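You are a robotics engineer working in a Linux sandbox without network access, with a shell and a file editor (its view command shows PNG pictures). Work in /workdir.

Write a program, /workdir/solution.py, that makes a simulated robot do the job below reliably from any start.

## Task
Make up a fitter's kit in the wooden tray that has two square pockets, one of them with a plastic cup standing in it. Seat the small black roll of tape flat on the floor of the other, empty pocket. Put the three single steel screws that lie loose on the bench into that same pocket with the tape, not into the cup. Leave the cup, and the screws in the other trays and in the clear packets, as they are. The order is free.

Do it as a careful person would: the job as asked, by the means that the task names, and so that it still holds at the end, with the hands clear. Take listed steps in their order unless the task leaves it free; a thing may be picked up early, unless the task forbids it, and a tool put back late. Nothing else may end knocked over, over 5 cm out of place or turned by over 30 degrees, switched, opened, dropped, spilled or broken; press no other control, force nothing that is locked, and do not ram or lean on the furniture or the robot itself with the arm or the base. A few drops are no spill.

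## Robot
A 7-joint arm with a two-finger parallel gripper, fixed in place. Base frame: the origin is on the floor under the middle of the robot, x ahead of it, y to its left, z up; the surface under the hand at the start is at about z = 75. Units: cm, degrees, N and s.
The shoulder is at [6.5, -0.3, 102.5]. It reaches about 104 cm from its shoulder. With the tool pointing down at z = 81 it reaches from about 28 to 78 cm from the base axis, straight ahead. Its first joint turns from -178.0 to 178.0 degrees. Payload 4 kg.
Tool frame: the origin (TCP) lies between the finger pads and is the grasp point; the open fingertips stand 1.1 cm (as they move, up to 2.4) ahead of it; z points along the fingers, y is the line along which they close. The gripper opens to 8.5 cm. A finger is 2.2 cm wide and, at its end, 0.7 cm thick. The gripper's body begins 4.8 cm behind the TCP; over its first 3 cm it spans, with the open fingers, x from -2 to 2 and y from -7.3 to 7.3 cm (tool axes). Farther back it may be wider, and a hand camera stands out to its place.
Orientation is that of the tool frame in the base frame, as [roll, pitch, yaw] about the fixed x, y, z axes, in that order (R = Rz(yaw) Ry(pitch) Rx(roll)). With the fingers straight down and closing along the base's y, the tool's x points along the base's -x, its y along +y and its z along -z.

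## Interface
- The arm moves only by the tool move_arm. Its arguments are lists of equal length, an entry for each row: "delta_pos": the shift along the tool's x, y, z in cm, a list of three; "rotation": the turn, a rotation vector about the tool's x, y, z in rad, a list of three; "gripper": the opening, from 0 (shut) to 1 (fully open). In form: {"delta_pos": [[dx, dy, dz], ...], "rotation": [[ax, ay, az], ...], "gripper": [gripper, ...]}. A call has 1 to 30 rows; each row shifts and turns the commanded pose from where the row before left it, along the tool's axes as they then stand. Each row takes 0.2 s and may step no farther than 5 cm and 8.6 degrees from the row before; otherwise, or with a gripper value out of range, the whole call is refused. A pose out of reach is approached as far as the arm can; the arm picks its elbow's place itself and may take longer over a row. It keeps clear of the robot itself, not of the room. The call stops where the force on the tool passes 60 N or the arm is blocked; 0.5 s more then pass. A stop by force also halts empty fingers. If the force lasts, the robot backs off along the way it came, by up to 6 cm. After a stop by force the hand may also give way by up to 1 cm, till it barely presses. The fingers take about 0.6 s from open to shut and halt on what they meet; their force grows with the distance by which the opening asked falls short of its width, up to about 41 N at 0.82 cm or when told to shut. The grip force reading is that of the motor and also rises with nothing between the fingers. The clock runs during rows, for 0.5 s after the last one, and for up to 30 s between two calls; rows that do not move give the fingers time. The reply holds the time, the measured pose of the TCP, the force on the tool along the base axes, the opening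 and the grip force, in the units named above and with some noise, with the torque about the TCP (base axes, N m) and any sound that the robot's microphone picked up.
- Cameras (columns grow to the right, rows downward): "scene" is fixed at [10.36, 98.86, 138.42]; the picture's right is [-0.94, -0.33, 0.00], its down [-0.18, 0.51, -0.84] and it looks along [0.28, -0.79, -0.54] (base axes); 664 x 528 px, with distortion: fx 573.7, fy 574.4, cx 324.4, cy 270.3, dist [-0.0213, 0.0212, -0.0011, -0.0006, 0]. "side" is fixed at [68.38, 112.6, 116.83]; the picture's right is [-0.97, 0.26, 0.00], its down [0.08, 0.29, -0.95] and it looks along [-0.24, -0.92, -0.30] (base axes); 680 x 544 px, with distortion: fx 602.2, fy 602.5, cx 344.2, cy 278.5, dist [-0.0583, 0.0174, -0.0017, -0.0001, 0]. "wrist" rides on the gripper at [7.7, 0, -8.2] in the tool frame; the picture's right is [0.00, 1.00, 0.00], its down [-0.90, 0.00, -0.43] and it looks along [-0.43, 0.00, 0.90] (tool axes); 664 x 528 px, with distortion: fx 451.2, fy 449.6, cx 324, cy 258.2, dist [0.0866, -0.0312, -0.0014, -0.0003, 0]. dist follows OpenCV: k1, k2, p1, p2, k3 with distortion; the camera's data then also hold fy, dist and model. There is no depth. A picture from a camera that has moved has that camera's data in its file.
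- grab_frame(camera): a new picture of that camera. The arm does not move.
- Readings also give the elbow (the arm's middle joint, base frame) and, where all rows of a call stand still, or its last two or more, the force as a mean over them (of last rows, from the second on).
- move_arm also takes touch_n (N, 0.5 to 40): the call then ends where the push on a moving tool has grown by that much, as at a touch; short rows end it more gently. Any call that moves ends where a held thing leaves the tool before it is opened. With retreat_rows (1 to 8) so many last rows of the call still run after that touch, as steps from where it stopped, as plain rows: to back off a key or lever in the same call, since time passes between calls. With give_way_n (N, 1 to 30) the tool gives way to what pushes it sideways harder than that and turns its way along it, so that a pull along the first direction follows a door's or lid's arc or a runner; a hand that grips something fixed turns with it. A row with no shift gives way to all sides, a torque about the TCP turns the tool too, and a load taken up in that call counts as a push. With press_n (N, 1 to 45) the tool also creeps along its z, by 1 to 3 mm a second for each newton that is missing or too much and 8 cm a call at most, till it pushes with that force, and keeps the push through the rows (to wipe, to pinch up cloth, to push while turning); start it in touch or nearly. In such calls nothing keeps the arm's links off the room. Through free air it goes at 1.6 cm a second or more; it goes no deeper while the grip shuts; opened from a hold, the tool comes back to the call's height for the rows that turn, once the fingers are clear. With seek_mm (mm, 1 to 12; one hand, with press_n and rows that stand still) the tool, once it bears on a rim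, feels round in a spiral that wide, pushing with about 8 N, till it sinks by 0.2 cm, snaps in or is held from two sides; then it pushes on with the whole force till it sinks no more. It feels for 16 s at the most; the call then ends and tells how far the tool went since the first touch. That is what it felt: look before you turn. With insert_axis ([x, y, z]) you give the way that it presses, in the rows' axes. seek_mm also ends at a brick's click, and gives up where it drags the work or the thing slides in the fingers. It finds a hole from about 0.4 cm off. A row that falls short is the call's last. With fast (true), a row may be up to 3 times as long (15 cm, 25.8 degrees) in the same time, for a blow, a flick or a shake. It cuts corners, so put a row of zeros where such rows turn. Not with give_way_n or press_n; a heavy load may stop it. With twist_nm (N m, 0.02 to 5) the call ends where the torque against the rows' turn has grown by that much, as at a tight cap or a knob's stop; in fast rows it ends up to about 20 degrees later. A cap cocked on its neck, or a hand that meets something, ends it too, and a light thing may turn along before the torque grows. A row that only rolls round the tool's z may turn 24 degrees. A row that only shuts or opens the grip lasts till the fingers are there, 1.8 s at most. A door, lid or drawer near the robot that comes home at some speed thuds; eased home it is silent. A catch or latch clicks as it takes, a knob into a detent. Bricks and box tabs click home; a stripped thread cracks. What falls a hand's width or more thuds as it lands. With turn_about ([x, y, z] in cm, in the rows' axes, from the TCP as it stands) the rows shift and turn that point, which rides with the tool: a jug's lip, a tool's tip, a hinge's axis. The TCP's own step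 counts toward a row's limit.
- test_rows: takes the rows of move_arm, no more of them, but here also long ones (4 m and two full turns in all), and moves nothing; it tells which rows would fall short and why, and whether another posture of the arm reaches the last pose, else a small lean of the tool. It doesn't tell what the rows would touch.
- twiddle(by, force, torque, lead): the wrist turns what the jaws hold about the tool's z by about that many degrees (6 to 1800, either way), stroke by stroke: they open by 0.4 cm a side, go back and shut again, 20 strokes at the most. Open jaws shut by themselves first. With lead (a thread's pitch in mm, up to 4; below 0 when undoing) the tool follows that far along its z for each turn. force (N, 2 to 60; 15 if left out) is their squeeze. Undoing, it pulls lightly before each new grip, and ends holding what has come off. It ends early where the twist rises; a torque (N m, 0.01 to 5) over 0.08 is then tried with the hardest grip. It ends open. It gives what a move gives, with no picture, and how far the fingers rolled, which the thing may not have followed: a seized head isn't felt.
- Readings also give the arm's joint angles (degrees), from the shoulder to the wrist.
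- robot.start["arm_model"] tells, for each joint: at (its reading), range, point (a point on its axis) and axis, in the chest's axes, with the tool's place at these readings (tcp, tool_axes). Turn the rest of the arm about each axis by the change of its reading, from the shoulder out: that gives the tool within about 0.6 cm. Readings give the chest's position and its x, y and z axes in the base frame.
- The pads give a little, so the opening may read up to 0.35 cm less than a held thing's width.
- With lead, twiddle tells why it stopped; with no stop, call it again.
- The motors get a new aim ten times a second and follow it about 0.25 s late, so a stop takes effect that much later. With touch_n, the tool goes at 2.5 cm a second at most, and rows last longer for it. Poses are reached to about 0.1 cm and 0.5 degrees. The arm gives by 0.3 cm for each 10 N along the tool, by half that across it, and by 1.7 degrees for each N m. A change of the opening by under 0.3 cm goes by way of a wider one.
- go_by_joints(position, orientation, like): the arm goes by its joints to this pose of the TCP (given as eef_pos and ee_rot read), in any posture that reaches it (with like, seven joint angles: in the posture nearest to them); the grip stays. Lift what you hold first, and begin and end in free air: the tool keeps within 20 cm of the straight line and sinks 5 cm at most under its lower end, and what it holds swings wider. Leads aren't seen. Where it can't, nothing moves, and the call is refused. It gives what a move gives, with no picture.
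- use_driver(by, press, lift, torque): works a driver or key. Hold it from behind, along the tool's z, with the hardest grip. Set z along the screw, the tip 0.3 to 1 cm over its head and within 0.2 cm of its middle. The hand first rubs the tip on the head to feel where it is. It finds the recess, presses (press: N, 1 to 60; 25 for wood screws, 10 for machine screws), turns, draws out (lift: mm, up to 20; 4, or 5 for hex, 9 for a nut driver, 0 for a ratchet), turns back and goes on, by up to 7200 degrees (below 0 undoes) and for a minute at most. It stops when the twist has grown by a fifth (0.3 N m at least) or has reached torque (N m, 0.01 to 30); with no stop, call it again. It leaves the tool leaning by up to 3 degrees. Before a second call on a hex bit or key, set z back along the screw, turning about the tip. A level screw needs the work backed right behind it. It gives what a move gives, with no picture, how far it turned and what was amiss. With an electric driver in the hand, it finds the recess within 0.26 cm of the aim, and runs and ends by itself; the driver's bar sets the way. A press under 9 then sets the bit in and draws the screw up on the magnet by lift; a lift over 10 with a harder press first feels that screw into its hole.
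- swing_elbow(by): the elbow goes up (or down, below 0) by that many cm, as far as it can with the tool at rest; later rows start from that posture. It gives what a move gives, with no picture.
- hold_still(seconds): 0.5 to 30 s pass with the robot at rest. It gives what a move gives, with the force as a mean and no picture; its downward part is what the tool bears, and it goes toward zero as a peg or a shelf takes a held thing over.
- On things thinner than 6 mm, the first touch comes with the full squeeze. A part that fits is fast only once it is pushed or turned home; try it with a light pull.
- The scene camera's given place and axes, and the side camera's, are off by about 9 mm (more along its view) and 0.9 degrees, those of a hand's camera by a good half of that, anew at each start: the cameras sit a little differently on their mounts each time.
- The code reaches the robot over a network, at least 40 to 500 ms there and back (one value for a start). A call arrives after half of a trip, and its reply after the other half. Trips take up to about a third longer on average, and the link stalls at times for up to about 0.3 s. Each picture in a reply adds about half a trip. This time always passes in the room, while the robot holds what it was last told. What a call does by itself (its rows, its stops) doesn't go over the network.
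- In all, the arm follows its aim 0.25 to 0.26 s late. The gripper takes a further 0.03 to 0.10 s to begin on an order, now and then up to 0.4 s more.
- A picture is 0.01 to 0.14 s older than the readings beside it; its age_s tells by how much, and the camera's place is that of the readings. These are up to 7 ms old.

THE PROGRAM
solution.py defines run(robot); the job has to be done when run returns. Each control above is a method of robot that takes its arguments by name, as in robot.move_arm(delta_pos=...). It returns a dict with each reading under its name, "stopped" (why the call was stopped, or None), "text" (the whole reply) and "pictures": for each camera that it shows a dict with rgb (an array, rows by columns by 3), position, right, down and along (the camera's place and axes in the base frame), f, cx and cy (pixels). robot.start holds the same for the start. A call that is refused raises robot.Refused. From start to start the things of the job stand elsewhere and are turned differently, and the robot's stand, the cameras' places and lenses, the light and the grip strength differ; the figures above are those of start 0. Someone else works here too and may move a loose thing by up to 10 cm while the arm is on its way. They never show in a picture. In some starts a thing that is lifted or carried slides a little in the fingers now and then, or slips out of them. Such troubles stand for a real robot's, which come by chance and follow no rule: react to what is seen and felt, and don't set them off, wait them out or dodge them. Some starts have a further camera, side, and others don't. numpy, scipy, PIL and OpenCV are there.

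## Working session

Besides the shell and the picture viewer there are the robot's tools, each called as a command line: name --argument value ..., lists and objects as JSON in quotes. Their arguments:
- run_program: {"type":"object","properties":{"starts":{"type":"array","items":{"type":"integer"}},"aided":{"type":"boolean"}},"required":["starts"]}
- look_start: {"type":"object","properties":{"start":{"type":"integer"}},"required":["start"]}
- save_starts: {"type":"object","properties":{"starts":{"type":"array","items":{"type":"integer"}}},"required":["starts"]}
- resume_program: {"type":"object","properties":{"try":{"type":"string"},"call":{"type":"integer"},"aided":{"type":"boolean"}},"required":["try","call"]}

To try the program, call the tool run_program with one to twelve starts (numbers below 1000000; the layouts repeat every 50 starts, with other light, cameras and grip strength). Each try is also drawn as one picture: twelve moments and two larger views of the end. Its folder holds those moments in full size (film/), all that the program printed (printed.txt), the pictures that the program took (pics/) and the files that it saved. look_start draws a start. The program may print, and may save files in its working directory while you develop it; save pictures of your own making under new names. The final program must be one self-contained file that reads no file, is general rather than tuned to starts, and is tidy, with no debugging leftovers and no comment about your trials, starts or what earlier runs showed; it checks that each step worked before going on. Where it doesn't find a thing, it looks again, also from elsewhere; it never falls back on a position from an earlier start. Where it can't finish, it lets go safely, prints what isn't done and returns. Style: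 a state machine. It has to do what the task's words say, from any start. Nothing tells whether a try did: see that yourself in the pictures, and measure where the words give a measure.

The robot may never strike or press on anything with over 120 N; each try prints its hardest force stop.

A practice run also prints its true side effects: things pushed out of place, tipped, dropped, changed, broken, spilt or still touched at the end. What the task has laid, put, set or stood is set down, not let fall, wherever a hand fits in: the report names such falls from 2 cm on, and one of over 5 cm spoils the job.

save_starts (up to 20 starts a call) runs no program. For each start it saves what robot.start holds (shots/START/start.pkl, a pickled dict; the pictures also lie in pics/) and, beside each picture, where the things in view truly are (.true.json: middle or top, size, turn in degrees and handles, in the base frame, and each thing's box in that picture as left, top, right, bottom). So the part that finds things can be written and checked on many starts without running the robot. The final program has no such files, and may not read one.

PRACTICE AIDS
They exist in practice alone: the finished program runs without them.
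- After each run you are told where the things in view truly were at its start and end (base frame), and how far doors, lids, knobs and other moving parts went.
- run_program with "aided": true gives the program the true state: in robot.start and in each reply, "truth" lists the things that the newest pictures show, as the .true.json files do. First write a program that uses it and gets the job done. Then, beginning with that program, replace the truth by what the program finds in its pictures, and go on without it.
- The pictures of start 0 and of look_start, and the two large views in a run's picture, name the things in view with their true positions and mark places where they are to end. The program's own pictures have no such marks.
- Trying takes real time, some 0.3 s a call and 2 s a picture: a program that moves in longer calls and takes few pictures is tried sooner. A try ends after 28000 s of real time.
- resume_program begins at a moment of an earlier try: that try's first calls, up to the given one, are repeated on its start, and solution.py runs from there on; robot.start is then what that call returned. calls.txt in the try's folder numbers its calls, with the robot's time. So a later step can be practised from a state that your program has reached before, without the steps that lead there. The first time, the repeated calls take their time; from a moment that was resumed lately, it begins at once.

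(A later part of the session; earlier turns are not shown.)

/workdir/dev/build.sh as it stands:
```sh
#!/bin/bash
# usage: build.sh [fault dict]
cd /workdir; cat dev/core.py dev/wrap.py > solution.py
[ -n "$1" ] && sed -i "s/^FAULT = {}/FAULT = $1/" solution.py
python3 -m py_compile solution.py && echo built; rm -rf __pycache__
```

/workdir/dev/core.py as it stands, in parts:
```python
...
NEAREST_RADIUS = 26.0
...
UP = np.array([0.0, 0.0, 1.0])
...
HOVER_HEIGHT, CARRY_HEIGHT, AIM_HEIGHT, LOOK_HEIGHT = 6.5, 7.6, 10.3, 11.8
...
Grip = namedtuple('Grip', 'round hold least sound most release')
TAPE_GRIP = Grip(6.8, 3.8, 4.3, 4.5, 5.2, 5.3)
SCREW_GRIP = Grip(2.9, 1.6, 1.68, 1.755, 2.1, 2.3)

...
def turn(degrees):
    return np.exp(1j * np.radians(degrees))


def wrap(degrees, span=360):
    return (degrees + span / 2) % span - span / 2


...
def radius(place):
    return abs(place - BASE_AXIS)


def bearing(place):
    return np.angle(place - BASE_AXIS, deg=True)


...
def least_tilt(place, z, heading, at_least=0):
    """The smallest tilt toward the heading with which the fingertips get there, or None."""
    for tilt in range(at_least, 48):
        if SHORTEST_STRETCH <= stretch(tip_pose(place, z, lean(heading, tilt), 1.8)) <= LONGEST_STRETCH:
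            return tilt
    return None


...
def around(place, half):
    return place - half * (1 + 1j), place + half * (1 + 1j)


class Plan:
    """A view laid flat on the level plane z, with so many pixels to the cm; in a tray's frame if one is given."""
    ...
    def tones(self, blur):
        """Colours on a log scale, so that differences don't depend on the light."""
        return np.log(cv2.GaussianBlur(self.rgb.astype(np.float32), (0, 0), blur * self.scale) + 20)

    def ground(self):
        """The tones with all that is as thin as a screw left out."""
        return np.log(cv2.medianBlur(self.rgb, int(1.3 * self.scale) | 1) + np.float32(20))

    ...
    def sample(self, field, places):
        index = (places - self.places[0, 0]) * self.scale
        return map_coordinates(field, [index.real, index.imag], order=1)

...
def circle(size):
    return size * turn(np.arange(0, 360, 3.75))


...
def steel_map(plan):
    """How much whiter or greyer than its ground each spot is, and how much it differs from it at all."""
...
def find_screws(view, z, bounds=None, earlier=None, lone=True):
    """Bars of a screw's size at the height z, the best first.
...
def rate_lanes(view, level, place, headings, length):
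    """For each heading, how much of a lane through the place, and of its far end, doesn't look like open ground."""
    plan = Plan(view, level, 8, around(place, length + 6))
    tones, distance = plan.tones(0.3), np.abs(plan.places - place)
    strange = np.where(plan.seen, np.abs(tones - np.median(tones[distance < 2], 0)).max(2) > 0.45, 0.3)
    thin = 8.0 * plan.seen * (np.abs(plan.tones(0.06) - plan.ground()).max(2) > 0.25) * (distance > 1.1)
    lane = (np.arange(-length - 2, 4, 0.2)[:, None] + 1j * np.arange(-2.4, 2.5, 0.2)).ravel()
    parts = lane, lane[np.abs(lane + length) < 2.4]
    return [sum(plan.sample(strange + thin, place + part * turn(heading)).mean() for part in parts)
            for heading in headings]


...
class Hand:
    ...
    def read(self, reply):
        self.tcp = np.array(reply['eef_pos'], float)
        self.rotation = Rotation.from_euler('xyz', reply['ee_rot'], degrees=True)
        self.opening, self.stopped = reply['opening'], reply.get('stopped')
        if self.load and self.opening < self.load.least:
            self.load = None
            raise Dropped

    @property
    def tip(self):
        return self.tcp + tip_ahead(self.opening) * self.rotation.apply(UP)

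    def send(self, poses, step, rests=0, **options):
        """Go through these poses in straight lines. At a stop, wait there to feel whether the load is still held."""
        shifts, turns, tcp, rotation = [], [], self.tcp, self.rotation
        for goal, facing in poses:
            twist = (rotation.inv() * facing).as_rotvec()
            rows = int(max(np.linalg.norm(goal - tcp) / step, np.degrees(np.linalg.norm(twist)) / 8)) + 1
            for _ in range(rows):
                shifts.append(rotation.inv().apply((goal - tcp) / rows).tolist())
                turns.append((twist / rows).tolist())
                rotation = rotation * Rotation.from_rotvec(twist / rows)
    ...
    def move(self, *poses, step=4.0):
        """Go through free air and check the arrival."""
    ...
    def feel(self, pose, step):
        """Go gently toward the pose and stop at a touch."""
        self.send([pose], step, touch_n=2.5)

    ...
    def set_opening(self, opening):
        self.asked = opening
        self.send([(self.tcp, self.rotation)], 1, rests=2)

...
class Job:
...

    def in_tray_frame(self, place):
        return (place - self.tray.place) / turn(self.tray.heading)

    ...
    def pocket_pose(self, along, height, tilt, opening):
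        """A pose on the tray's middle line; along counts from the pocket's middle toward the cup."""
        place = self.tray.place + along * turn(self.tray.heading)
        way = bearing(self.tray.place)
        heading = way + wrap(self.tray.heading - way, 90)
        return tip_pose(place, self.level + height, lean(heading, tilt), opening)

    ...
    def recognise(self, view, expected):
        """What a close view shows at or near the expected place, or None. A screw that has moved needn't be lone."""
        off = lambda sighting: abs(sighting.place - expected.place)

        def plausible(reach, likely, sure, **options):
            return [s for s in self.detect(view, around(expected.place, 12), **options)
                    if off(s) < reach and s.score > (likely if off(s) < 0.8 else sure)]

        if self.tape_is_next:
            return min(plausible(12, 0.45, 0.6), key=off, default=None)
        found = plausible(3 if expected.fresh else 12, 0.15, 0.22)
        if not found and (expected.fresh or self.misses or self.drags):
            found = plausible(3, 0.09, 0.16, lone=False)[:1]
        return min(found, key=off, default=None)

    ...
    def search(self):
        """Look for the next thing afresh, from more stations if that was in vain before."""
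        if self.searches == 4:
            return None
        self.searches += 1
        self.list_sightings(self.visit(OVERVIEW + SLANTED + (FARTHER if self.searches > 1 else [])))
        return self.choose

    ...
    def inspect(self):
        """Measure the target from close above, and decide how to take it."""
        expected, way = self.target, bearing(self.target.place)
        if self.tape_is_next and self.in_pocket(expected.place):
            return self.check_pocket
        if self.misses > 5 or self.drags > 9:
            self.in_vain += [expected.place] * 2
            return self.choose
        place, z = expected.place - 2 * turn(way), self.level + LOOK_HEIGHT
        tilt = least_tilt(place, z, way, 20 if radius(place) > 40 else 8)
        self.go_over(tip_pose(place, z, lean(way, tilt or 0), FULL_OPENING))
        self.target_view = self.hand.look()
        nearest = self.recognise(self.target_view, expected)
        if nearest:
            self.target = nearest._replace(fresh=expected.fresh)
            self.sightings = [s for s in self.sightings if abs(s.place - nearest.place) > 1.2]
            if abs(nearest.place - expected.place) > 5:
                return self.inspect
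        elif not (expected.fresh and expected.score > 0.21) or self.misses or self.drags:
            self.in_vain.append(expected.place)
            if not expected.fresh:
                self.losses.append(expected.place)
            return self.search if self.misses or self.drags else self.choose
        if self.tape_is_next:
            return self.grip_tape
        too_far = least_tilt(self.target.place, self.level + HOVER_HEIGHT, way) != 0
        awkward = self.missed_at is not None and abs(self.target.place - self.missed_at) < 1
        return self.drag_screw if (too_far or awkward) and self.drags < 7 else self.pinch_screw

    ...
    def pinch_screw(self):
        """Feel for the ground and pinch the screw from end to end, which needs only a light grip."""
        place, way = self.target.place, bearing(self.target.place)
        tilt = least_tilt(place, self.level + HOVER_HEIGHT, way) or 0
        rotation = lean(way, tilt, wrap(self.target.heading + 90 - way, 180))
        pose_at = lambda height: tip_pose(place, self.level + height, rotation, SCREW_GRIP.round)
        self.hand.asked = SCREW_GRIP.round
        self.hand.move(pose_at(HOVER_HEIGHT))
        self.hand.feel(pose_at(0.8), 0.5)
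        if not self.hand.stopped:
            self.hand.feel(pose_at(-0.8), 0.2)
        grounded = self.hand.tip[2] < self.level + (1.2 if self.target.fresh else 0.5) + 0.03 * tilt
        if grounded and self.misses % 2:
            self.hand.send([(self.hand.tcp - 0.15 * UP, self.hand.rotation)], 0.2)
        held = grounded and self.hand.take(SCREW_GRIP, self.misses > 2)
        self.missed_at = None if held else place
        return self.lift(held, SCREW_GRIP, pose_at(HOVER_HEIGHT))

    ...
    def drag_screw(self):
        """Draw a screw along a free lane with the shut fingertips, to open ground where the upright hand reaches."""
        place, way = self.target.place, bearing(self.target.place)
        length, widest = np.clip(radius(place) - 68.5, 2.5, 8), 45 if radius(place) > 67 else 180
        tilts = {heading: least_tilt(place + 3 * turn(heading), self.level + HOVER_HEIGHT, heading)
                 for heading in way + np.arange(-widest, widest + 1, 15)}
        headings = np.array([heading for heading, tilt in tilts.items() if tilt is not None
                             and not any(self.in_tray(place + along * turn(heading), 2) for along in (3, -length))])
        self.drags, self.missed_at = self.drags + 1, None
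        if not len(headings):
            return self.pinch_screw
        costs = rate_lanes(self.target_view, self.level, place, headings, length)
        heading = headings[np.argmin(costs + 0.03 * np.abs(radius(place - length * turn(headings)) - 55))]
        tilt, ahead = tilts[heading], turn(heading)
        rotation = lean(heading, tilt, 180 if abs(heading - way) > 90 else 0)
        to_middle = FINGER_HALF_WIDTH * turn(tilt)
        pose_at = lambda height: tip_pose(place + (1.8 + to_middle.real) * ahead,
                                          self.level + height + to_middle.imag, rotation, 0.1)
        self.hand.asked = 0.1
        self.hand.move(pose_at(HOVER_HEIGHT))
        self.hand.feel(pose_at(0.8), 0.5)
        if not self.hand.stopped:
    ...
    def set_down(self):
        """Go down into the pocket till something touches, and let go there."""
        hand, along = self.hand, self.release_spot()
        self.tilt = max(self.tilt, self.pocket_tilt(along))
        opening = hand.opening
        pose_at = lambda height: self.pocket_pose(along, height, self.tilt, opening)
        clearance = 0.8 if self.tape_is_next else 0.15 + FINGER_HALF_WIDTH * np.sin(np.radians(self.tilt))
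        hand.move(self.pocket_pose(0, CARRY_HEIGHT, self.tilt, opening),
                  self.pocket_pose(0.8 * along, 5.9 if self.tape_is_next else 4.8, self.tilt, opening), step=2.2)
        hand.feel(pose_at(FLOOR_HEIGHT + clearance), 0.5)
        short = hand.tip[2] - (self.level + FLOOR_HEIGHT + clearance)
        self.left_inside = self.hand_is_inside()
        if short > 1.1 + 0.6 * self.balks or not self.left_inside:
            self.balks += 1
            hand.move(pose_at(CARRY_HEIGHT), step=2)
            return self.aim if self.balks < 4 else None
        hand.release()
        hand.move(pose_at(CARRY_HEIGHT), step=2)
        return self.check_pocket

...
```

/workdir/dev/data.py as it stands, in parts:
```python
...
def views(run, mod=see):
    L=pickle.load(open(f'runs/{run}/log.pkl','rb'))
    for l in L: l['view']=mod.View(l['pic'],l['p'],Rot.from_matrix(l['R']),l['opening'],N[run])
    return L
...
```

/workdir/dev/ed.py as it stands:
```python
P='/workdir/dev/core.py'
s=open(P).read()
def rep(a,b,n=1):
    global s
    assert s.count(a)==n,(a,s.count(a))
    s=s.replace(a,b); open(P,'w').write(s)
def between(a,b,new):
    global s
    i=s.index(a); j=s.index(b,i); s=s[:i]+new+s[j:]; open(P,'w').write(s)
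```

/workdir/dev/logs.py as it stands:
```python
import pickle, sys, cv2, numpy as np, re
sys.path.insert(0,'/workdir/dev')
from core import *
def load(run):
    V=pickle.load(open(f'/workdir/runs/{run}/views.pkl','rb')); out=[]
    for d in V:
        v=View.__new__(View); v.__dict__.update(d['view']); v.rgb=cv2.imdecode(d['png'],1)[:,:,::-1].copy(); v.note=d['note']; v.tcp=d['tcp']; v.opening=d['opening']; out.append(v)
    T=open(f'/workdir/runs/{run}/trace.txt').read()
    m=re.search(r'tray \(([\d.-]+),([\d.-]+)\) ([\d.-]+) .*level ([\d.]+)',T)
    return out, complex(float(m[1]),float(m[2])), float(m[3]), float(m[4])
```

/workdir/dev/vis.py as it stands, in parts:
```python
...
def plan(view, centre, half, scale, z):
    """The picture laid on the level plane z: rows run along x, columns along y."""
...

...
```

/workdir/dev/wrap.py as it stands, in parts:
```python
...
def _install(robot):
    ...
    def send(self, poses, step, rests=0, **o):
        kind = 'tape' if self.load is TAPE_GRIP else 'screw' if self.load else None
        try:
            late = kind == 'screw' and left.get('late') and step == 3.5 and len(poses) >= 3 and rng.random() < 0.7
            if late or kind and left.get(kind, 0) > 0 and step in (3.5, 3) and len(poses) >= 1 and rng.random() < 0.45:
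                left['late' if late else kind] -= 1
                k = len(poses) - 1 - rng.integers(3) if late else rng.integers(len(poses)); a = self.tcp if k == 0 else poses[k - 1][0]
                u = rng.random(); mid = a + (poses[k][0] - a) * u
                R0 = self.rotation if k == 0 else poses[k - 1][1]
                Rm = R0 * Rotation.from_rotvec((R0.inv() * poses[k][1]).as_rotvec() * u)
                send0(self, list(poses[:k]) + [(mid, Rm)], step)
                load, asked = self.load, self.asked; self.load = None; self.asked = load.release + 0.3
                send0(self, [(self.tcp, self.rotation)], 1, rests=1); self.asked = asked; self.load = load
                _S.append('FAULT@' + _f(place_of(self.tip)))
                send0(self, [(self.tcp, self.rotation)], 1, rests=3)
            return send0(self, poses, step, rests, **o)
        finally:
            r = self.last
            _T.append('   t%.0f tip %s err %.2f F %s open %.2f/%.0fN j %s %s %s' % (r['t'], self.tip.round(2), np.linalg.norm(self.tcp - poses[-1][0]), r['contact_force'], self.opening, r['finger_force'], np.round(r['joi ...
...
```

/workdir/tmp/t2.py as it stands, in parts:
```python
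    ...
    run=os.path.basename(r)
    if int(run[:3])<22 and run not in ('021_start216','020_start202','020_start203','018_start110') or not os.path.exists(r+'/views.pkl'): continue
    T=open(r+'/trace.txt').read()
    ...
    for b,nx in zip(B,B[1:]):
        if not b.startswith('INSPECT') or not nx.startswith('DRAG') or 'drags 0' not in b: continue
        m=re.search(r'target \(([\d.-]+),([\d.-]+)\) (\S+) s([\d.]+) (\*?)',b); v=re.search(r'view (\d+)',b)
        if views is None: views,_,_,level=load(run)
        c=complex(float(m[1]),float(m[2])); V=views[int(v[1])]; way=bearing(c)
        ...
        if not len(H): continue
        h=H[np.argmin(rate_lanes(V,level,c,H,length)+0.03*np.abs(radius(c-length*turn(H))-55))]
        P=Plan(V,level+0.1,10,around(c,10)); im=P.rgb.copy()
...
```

View /workdir/tmp/a.png

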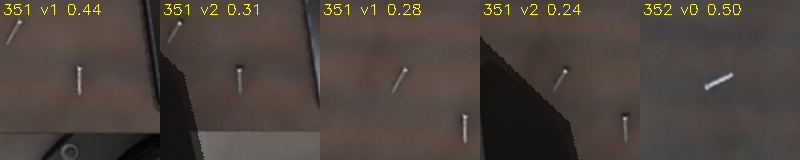

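```bash
cd /workdir && ls runs/026_start351 | head -20; nproc; cat > tmp/sep.py <<'E'
import sys,glob,os,pickle; sys.path.insert(0,'/workdir/dev')
from logs import *
from multiprocessing import Pool
cv2.setNumThreads(1)
def one(run):
    try: views,tp,th,level=load(run)
    except Exception as e: return []
    out=[]
    for k,v in enumerate(views[:7]):
        if v.note!='survey': break
        P=Plan(v,level+0.1,14); sig,cl=steel_map(P)
        for s in find_screws(v,level+0.1):
            if radius(s.place)<NEAREST_RADIUS or least_tilt(s.place,level+LOOK_HEIGHT,bearing(s.place)) is None: continue
            c=P.sample(cl,s.place+np.r_[circle(1.3),circle(1.6),circle(1.9)]).mean()
            out.append((run,k,s.place,s.heading,s.score,c))
    return out
runs=sorted(os.path.basename(os.path.dirname(p)) for p in glob.glob('runs/0*/views.pkl'))
with Pool(4) as p: R=p.map(one,runs)
pickle.dump(R,open('tmp/sep.pkl','wb')); print(len(runs))
E
time OMP_NUM_THREADS=1 python3 tmp/sep.py; rm -rf dev/__pycache__
```

```text
calls.txt
film
film.png
pics
printed.txt
solution.py
trace.txt
views.pkl
2
Still running in the background as job /tmp/bash_jobs.1000/65bfeb8d730e (pid 5041).
```

```bash
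cd /workdir && tail -4 /tmp/bash_jobs.1000/65bfeb8d730e/stdout; cat > tmp/sep2.py <<'E'
import pickle,numpy as np,re,sys
R=[r for r in pickle.load(open('tmp/sep.pkl','rb')) if r]
# truth per layout: the three places that most runs of that layout score best
lay={}
for r in R: lay.setdefault(int(r[0][0].split('start')[1])%50,[]).extend(r)
truth={}
for k,v in lay.items():
    v=sorted(v,key=lambda x:-(x[4]-3*x[5])); T=[]
    for x in v:
        if all(abs(x[2]-t)>1.2 for t in T): T.append(x[2])
        if len(T)==3: break
    truth[k]=T
for w in (0,2,4,6):
    tr,fa=[],[]
    for r in R:
        run=r[0][0]; T=truth[int(run.split('start')[1])%50]
        sc=lambda x:x[4]-w*x[5]
        for t in T: tr.append((max([sc(x) for x in r if abs(x[2]-t)<1],default=-1),run,np.round(t,1)))
        fa.append(max([(sc(x),run,np.round(x[2],1),round(x[5],3)) for x in r if all(abs(x[2]-t)>1 for t in T)],key=lambda y:y[0],default=(-1,)))
    tr.sort(key=lambda y:y[0]); fa.sort(key=lambda y:-y[0])
    print('extra weight',w); print(' true lowest',[(round(float(a),2),b[4:].replace('start',''),complex(c)) for a,b,c in tr[:7]]); print(' false highest',[(round(float(x[0]),2),complex(x[2])) for x in fa[:7]], 'median',round(fa[len(fa)//2][0],2))
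E
python3 tmp/sep2.py
```

```text
trace.txt
views.pkl
2
82
extra weight 0
 true lowest [(0.26, '111', (46+67.3j)), (0.27, '1', (28.5+34.6j)), (0.28, '351', (28.5+34.6j)), (0.28, '201', (28.5+34.6j)), (0.3, '211', (46+67.3j)), (0.3, '267', (27.3+33.7j)), (0.31, '200', (25.8+33.5j))]
 false highest [(0.24, (97.6+11j)), (0.24, (41.5+34.8j)), (0.23, (92.8+7.2j)), (0.23, (97.5+17.5j)), (0.22, (94+20.5j)), (0.22, (98.5+21.1j)), (0.22, (98.6+21.2j))] median 0.18
extra weight 2
 true lowest [(0.18, '111', (46+67.3j)), (0.23, '211', (46+67.3j)), (0.25, '1', (28.5+34.6j)), (0.26, '351', (28.5+34.6j)), (0.26, '11', (46+67.3j)), (0.27, '201', (28.5+34.6j)), (0.27, '311', (46+67.3j))]
 false highest [(0.15, (70.5+40.4j)), (0.14, (97.6+11j)), (0.14, (50.9+20.2j)), (0.13, (21.9+46.4j)), (0.13, (41.5+34.8j)), (0.12, (22+46.6j)), (0.12, (50.8+20.2j))] median 0.08
extra weight 4
 true lowest [(0.09, '111', (46+67.3j)), (0.16, '211', (46+67.3j)), (0.2, '11', (46+67.3j)), (0.2, '311', (46+67.3j)), (0.22, '59', (23.1+32.5j)), (0.22, '261', (46+67.3j)), (0.24, '1', (28.5+34.6j))]
 false highest [(0.11, (70.5+40.4j)), (0.09, (21.9+46.4j)), (0.09, (22+46.5j)), (0.09, (22+46.6j)), (0.08, (50.9+20.2j)), (0.07, (56+15.2j)), (0.07, (55.9+15.2j))] median 0.02
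extra weight 6
 true lowest [(0.01, '111', (46+67.3j)), (0.09, '211', (46+67.3j)), (0.13, '11', (46+67.3j)), (0.13, '311', (46+67.3j)), (0.15, '261', (46+67.3j)), (0.16, '59', (23.1+32.5j)), (0.17, '361', (46+67.3j))]
 false highest [(0.08, (70.5+40.4j)), (0.06, (22+46.5j)), (0.05, (21.9+46.4j)), (0.05, (22+46.6j)), (0.04, (56+15.2j)), (0.04, (93.2-18j)), (0.04, (55.9+15.2j))] median -0.02
```

```bash
cd /workdir && cat > tmp/s368.py <<'E'
import sys; sys.path.insert(0,'/workdir/dev')
from logs import *
views,tp,th,level=load('026_start368')
tiles=[]
for i,c in ((30,71.47+16.87j),(31,71.47+16.82j),(32,69.71+18.59j),(33,69.56+18.91j),(34,70.27+16.51j),(49,68.34+17.92j),(51,60.98+14.78j),(20,70.1+26.4j)):
    P=Plan(views[i],level+0.1,26,around(c,6.5)); im=np.ascontiguousarray((P.rgb*np.where(P.seen,1,0.4)[...,None]).astype(np.uint8)[:338,:338][::-1,::-1]); cv2.circle(im,(169,169),30,(255,0,0),1); cv2.putText(im,'v%d'%i,(2,14),0,0.5,(0,0,255),1); tiles.append(im)
cv2.imwrite('tmp/a.png',np.vstack([np.hstack(tiles[:4]),np.hstack(tiles[4:])])[:,:,::-1])
E
python3 tmp/s368.py; rm -rf dev/__pycache__; sed -E 's/ j \[[^]]*\]//' runs/026_start368/trace.txt | awk '/view 30$/{f=1} /view 35$/{f=0} f' | grep -vE "open 8\.|view" | cut -c1-120
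```

```text
  target (71.47,16.87) 4 s0.15 *
PINCH_SCREW misses 0 drags 0 balks 0 searches 1 in 1
   t363 tip [71.33 17.08 81.76] err 0.27 F [0.3, -1.4, 0.2] open 2.94/0N  
   t366 tip [71.43 16.9  75.94] err 0.08 F [0.5, 0.4, -0.4] open 2.94/0N {'touch_n': 2.5} 
   t368 tip [71.53 16.89 75.43] err 1.06 F [0.1, 0.4, 1.3] open 2.94/0N {'touch_n': 2.5} stopped in row 6: the force on 
   t371 tip [71.52 16.89 75.42] err 0.05 F [-1.0, -0.8, 1.9] open 1.70/5N  
   t373 tip [71.49 16.8  75.4 ] err 0.12 F [0.1, -0.4, 2.6] open 2.85/0N  
   t375 tip [71.36 16.65 81.52] err 0.29 F [-0.5, -0.7, 0.1] open 2.85/0N  
INSPECT misses 1 drags 0 balks 0 searches 1 in 1
   t376 tip [71.32 16.72 85.5 ] err 0.09 F [-0.5, 0.4, 0.9] open 2.85/0N  
  target (71.47,16.82) 4 s0.21 *
DRAG_SCREW misses 1 drags 0 balks 0 searches 1 in 1
   t384 tip [73.95 15.24 81.69] err 0.10 F [0.2, 0.1, -0.4] open 0.00/22N  
   t387 tip [74.13 15.41 75.81] err 0.24 F [-0.1, 0.3, 0.1] open 0.00/23N {'touch_n': 2.5} 
   t389 tip [73.96 15.35 75.17] err 0.78 F [-0.7, 0.0, 0.6] open 0.00/22N {'touch_n': 2.5} stopped in row 6: the force o
   t392 tip [70.71 17.41 75.17] err 0.20 F [-0.6, 0.9, 0.2] open 0.00/22N {'press_n': 2} 
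   t393 tip [71.46 16.85 77.17] err 0.35 F [-0.1, -0.2, -0.1] open 0.00/22N  
INSPECT misses 1 drags 1 balks 0 searches 1 in 1
   t395 tip [71.09 16.85 85.47] err 0.37 F [0.2, -0.3, -1.0] open 0.00/22N  
  target (69.71,18.59) 52 s0.20 
PINCH_SCREW misses 1 drags 1 balks 0 searches 1 in 1
   t402 tip [69.66 18.77 81.66] err 0.17 F [0.2, -0.2, -1.1] open 2.93/0N  
   t406 tip [69.64 18.43 76.11] err 0.21 F [1.0, 0.6, 0.0] open 2.93/0N {'touch_n': 2.5} 
   t408 tip [69.77 18.49 75.42] err 1.05 F [0.0, -0.4, 1.0] open 2.95/0N {'touch_n': 2.5} stopped in row 6: the force on
   t409 tip [69.77 18.48 75.42] err 0.15 F [0.3, 0.2, 1.6] open 2.95/0N  
   t411 tip [69.77 18.5  75.42] err 0.06 F [0.8, 0.0, 3.8] open 1.65/1N  
   t412 tip [69.79 18.57 75.42] err 0.09 F [-0.4, 0.3, 2.0] open 2.91/0N  
   t414 tip [69.5  18.61 81.36] err 0.38 F [-0.7, -0.9, -0.2] open 2.94/0N  
INSPECT misses 2 drags 1 balks 0 searches 1 in 1
   t416 tip [69.56 18.48 85.62] err 0.20 F [-0.4, 0.1, -0.3] open 2.94/0N  
  target (69.56,18.91) 39 s0.21 
DRAG_SCREW misses 2 drags 1 balks 0 searches 1 in 1
   t424 tip [68.64 21.69 81.57] err 0.14 F [0.6, -1.1, 1.1] open 0.00/24N  
   t427 tip [68.76 21.67 76.17] err 0.19 F [-0.4, 0.6, -0.4] open 0.00/24N {'touch_n': 2.5} 
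   t430 tip [68.94 21.76 75.16] err 0.80 F [0.8, -0.8, 0.7] open 0.00/24N {'touch_n': 2.5} stopped in row 7: the force o
   t432 tip [69.94 18.21 75.16] err 0.05 F [-0.5, 1.2, 3.3] open 0.00/24N {'press_n': 2} 
   t433 tip [69.75 18.62 77.21] err 0.17 F [-0.2, 0.5, 1.0] open 0.00/24N  
INSPECT misses 2 drags 2 balks 0 searches 1 in 1
   t435 tip [69.79 18.68 85.5 ] err 0.07 F [0.3, -0.9, -0.2] open 0.00/23N  
  target (70.27,16.51) 39 s0.21 
SEARCH misses 2 drags 2 balks 0 searches 1 in 1
```

View /workdir/tmp/a.png

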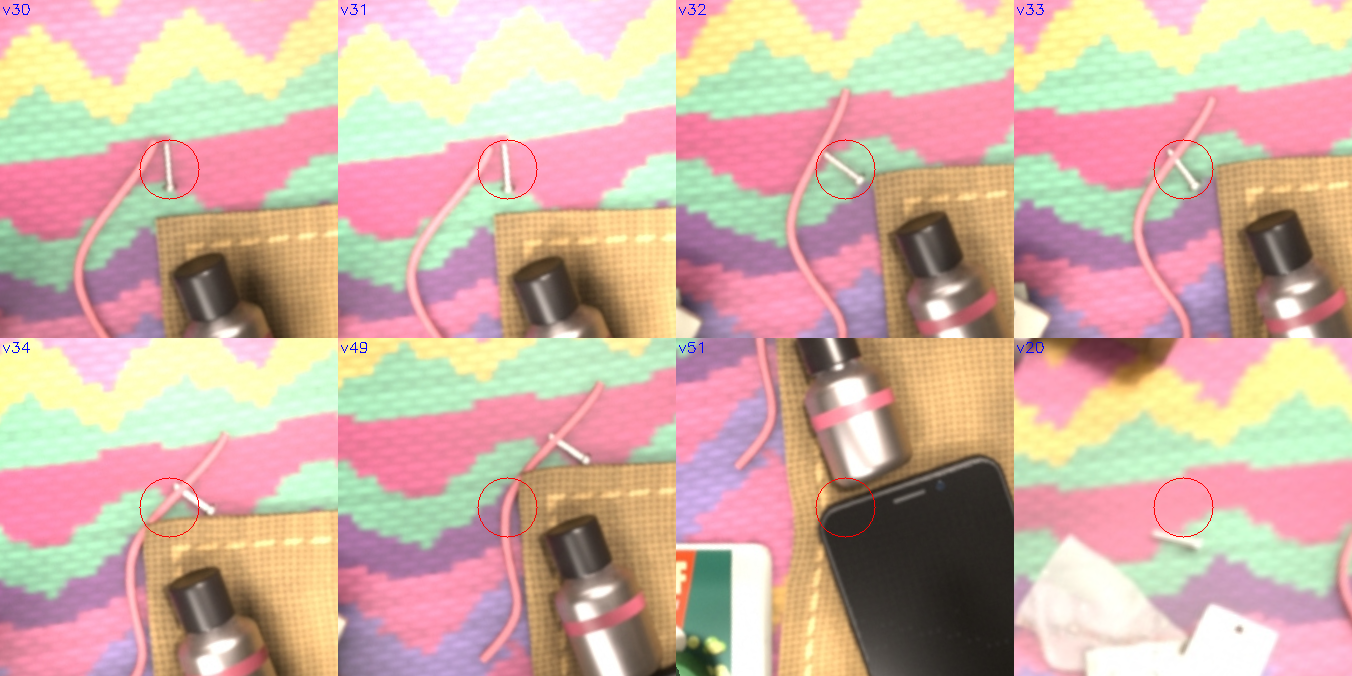

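```bash
cd /workdir && cat > tmp/widths.py <<'E'
import glob,re,collections
W=collections.Counter(); Z=collections.defaultdict(list)
for p in sorted(glob.glob('runs/02*/trace.txt')):
    T=open(p).read(); B=re.findall(r'^[A-Z_]+ misses.*?(?=\n[A-Z]|\Z)',T,re.S|re.M)
    lv=re.search(r'level ([\d.]+)',T)
    for a,b in zip(B,B[1:]):
        if a.startswith('PINCH') and b.startswith('CARRY'):
            w=float(re.findall(r'open ([\d.]+)',a)[-1]); W[w]+=1
            if w>1.88: print(p,w)
print(sorted(W.items()))
E
python3 tmp/widths.py
```

```text
[(1.76, 7), (1.77, 10), (1.78, 19), (1.79, 44), (1.8, 41), (1.81, 38), (1.82, 19), (1.83, 6)]
```

```bash
cd /workdir && python3 - <<'E'
import sys; sys.path.insert(0,'dev')
from ed import *
rep("SCREW_GRIP = Grip(2.9, 1.6, 1.68, 1.755, 2.1, 2.3)","SCREW_GRIP = Grip(2.9, 1.6, 1.68, 1.755, 1.95, 2.3)")
rep('''        if grounded and self.misses % 2:
            self.hand.send([(self.hand.tcp - 0.15 * UP, self.hand.rotation)], 0.2)
''','''        if grounded and (self.misses or self.hand.tip[2] > self.level + 0.12):
            self.hand.set_opening(2.1)      # off whatever lies beside the screw
            self.hand.feel((self.hand.tcp - 0.4 * UP, self.hand.rotation), 0.1)
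''')
rep('''        if not found and (expected.fresh or self.misses or self.drags):
            found = plausible(3, 0.09, 0.16, lone=False)[:1]
''','''        if not found and (expected.fresh or self.touched):
            found = plausible(3 if self.touched else 0.8, 0.09, 0.16, lone=False)[:1]
''')
rep("or self.misses or self.drags:\n            self.in_vain","or self.touched:\n            self.in_vain")
rep("return self.search if self.misses or self.drags else self.choose","return self.search if self.touched else self.choose")
rep('''    def in_tray_frame(self, place):''','''    @property
    def touched(self):
        """Whether the fingers have been at the target already."""
        return self.misses > 0 or self.drags > 0

    def in_tray_frame(self, place):''')
rep('''    strange = np.where(plan.seen, np.abs(tones - np.median(tones[distance < 2], 0)).max(2) > 0.45, 0.3)
''','''    strange = np.where(plan.seen, np.abs(tones - np.median(tones[distance < 2], 0)).max(2) > 0.45, 0.3)
    strange *= (1 - strange[distance < 4].mean()) ** 3      # colour tells little on patterned ground
''')
rep('''        hand.move(self.pocket_pose(0, CARRY_HEIGHT, self.tilt, opening),
                  self.pocket_pose(0.8 * along, 5.9 if self.tape_is_next else 4.8, self.tilt, opening), step=2.2)
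''','''        way_in = ([(0, CARRY_HEIGHT), (0.8 * along, 5.9)] if self.tape_is_next
                  else [(-2, CARRY_HEIGHT - 0.5), (-1, 5), (0.8 * along, 4)])
        hand.move(*[self.pocket_pose(*spot, self.tilt, opening) for spot in way_in], step=2.2)
''')
E
rm -rf dev/__pycache__; sed -i "s/int(run\[:3\])<22/int(run[:3])<24/; s/'021_start216','020_start202','020_start203','018_start110'/'021_start216','022_start261','018_start110'/; s/ or 'drags 0' not in b: continue/ or not ('drags 0' in b or '368' in run and 'drags 1' in b): continue/; s/    m=re.search(r'target/    m=re.search(r'target/" tmp/t2.py; sed -i "s/        if views is None: views/        if float(m[1])>80 or float(m[1])<44 and float(m[2])>50 or run[-3:] in ('350','369'): continue\n        if views is None: views/" tmp/t2.py; python3 tmp/t2.py; rm -rf dev/__pycache__
```

```text
20
```

View /workdir/tmp/b.png

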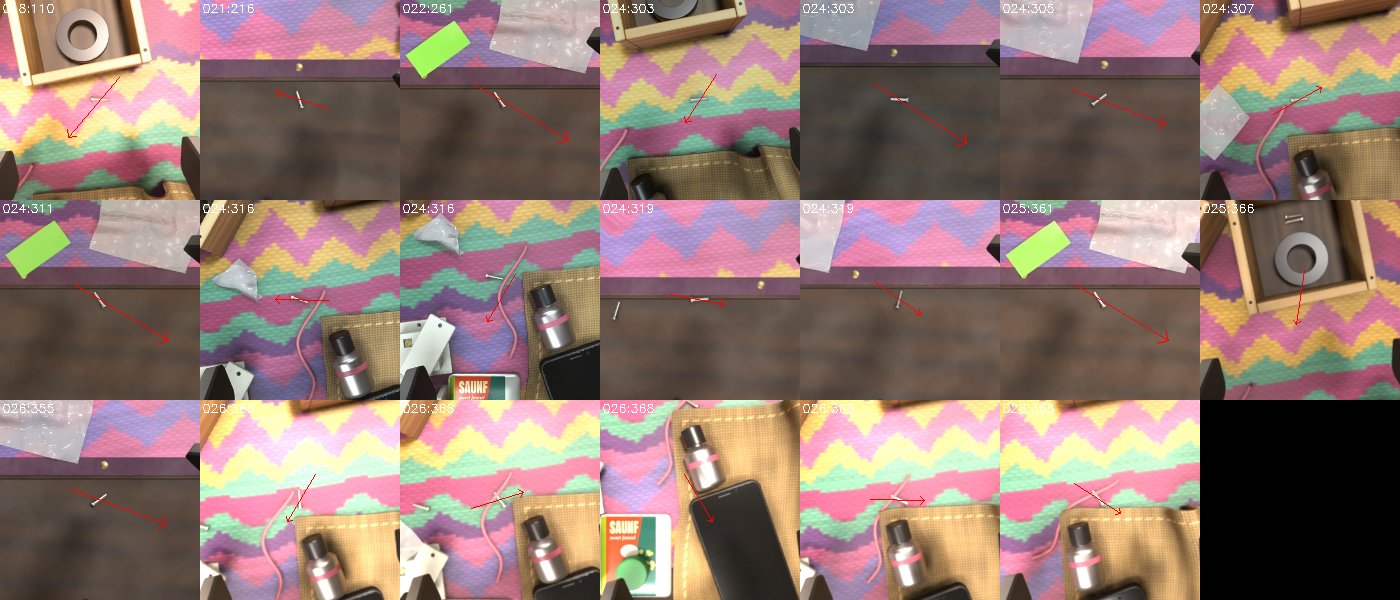

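```bash
cd /workdir && python3 - <<'E'
import sys; sys.path.insert(0,'dev')
from ed import *
rep('''        costs = rate_lanes(self.target_view, self.level, place, headings, length)
        heading = headings[np.argmin(costs + 0.03 * np.abs(radius(place - length * turn(headings)) - 55))]
''','''        too_far = np.maximum(radius(place - length * turn(headings)) - 66, 0)
        heading = headings[np.argmin(rate_lanes(self.target_view, self.level, place, headings, length) + too_far / 30)]
''')
rep("thin = 8.0 * plan.seen * (np.abs(plan.tones(0.06) - plan.ground()).max(2) > 0.25) * (distance > 1.1)","thin = 8.0 * plan.seen * (np.abs(plan.tones(0.06) - plan.ground()).max(2) > 0.2) * (distance > 1.1)")
E
sed -i 's/+0.03\*np.abs(radius(c-length\*turn(H))-55)/+np.maximum(radius(c-length*turn(H))-66,0)\/30/; s/ or float(m\[1\])<44 and float(m\[2\])>50 or/ or float(m[1])<44 and float(m[2])>50 and run[:3]!="026" or/' tmp/t2.py; rm -rf dev/__pycache__; python3 tmp/t2.py; rm -rf dev/__pycache__; awk 'length>120' dev/core.py
```

```text
27
```

View /workdir/tmp/b.png

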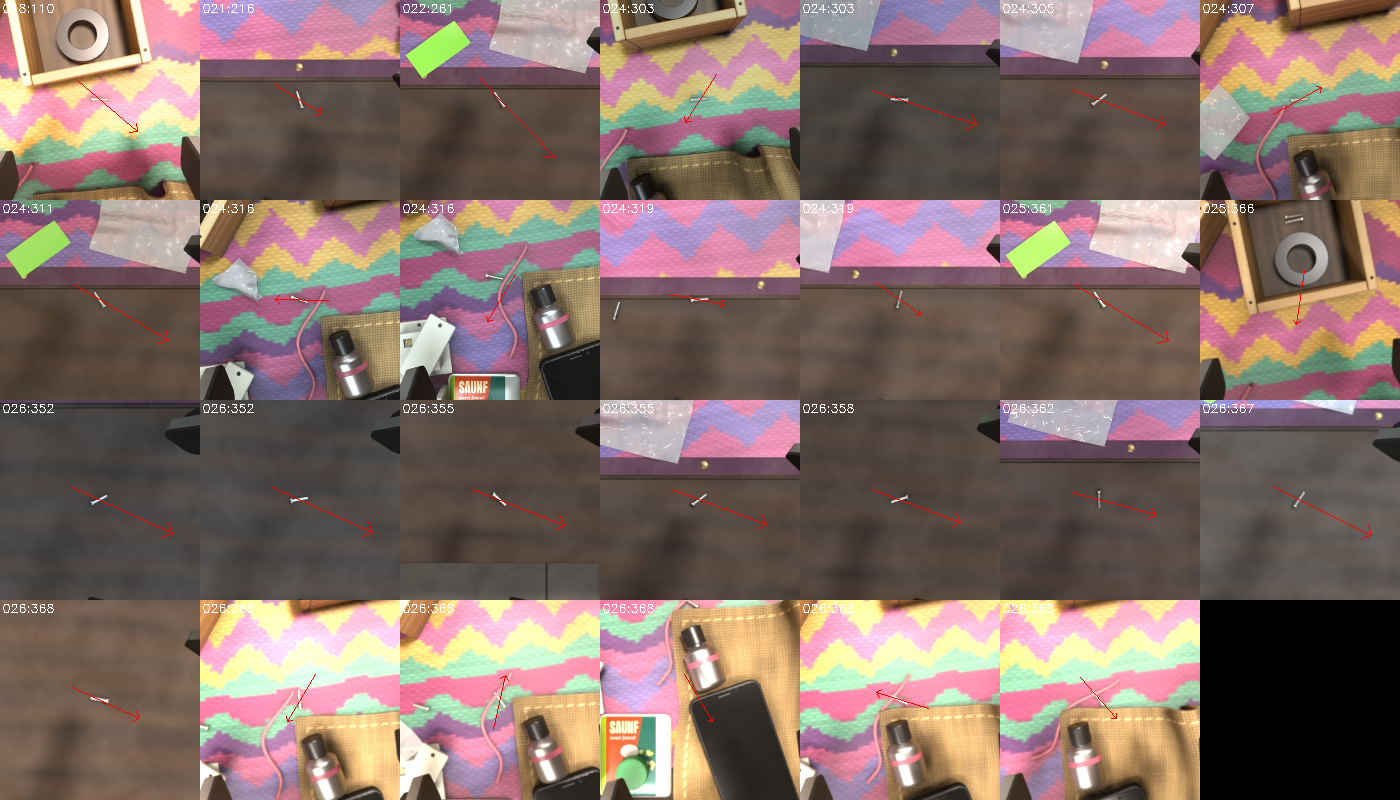

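```bash
cd /workdir && python3 - <<'E'
import sys; sys.path.insert(0,'dev')
from ed import *
between("        length, widest = np.clip","        headings = np.array([heading for heading, tilt",'''        length = np.clip(radius(place) - 68.5, 2.5, 8)
        tilts = {heading: least_tilt(place + 3 * turn(heading), self.level + HOVER_HEIGHT, heading)
                 for heading in way + np.arange(-180, 180, 15)
                 if radius(place - length * turn(heading)) < max(68, radius(place) - 0.65 * length)}
''')
w=open('dev/wrap.py').read()
w=w.replace("                u = rng.random(); mid","                u = rng.random()\n                if late and left.get('near'):\n                    k = len(poses) - 1; a = poses[k - 1][0]; u = 1 - rng.uniform(4, 8) / np.linalg.norm(poses[k][0] - a)\n                mid")
w=w.replace("len(poses) >= 3 and rng.random() < 0.7","len(poses) >= 3 and rng.random() < 0.8")
open('dev/wrap.py','w').write(w)
E
rm -rf dev/__pycache__; sed -n '/def drag_screw/,/def release_spot/p' dev/core.py; dev/build.sh "dict(late=1,near=1)"
```

```text
    def drag_screw(self):
        """Draw a screw along a free lane with the shut fingertips, to open ground where the upright hand reaches."""
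        place, way = self.target.place, bearing(self.target.place)
        length = np.clip(radius(place) - 68.5, 2.5, 8)
        tilts = {heading: least_tilt(place + 3 * turn(heading), self.level + HOVER_HEIGHT, heading)
                 for heading in way + np.arange(-180, 180, 15)
                 if radius(place - length * turn(heading)) < max(68, radius(place) - 0.65 * length)}
        headings = np.array([heading for heading, tilt in tilts.items() if tilt is not None
                             and not any(self.in_tray(place + along * turn(heading), 2) for along in (3, -length))])
        self.drags, self.missed_at = self.drags + 1, None
        if not len(headings):
            return self.pinch_screw
        too_far = np.maximum(radius(place - length * turn(headings)) - 66, 0)
        heading = headings[np.argmin(rate_lanes(self.target_view, self.level, place, headings, length) + too_far / 30)]
        tilt, ahead = tilts[heading], turn(heading)
        rotation = lean(heading, tilt, 180 if abs(heading - way) > 90 else 0)
        to_middle = FINGER_HALF_WIDTH * turn(tilt)
        pose_at = lambda height: tip_pose(place + (1.8 + to_middle.real) * ahead,
                                          self.level + height + to_middle.imag, rotation, 0.1)
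        self.hand.asked = 0.1
        self.hand.move(pose_at(HOVER_HEIGHT))
        self.hand.feel(pose_at(0.8), 0.5)
        if not self.hand.stopped:
            self.hand.feel(pose_at(-0.8), 0.2)
        if self.hand.tcp[2] < pose_at(0.5)[0][2]:
            self.hand.send([(self.hand.tcp - point((length + 1.2) * ahead, 0), rotation)], 0.6, press_n=2)
            self.target = self.target._replace(place=place - length * ahead, fresh=False)
        else:
            self.drags += 3
        self.hand.move((self.hand.tcp + point(0.6 * ahead, 2), rotation), step=1.5)
        return self.inspect

    def release_spot(self):
built
```

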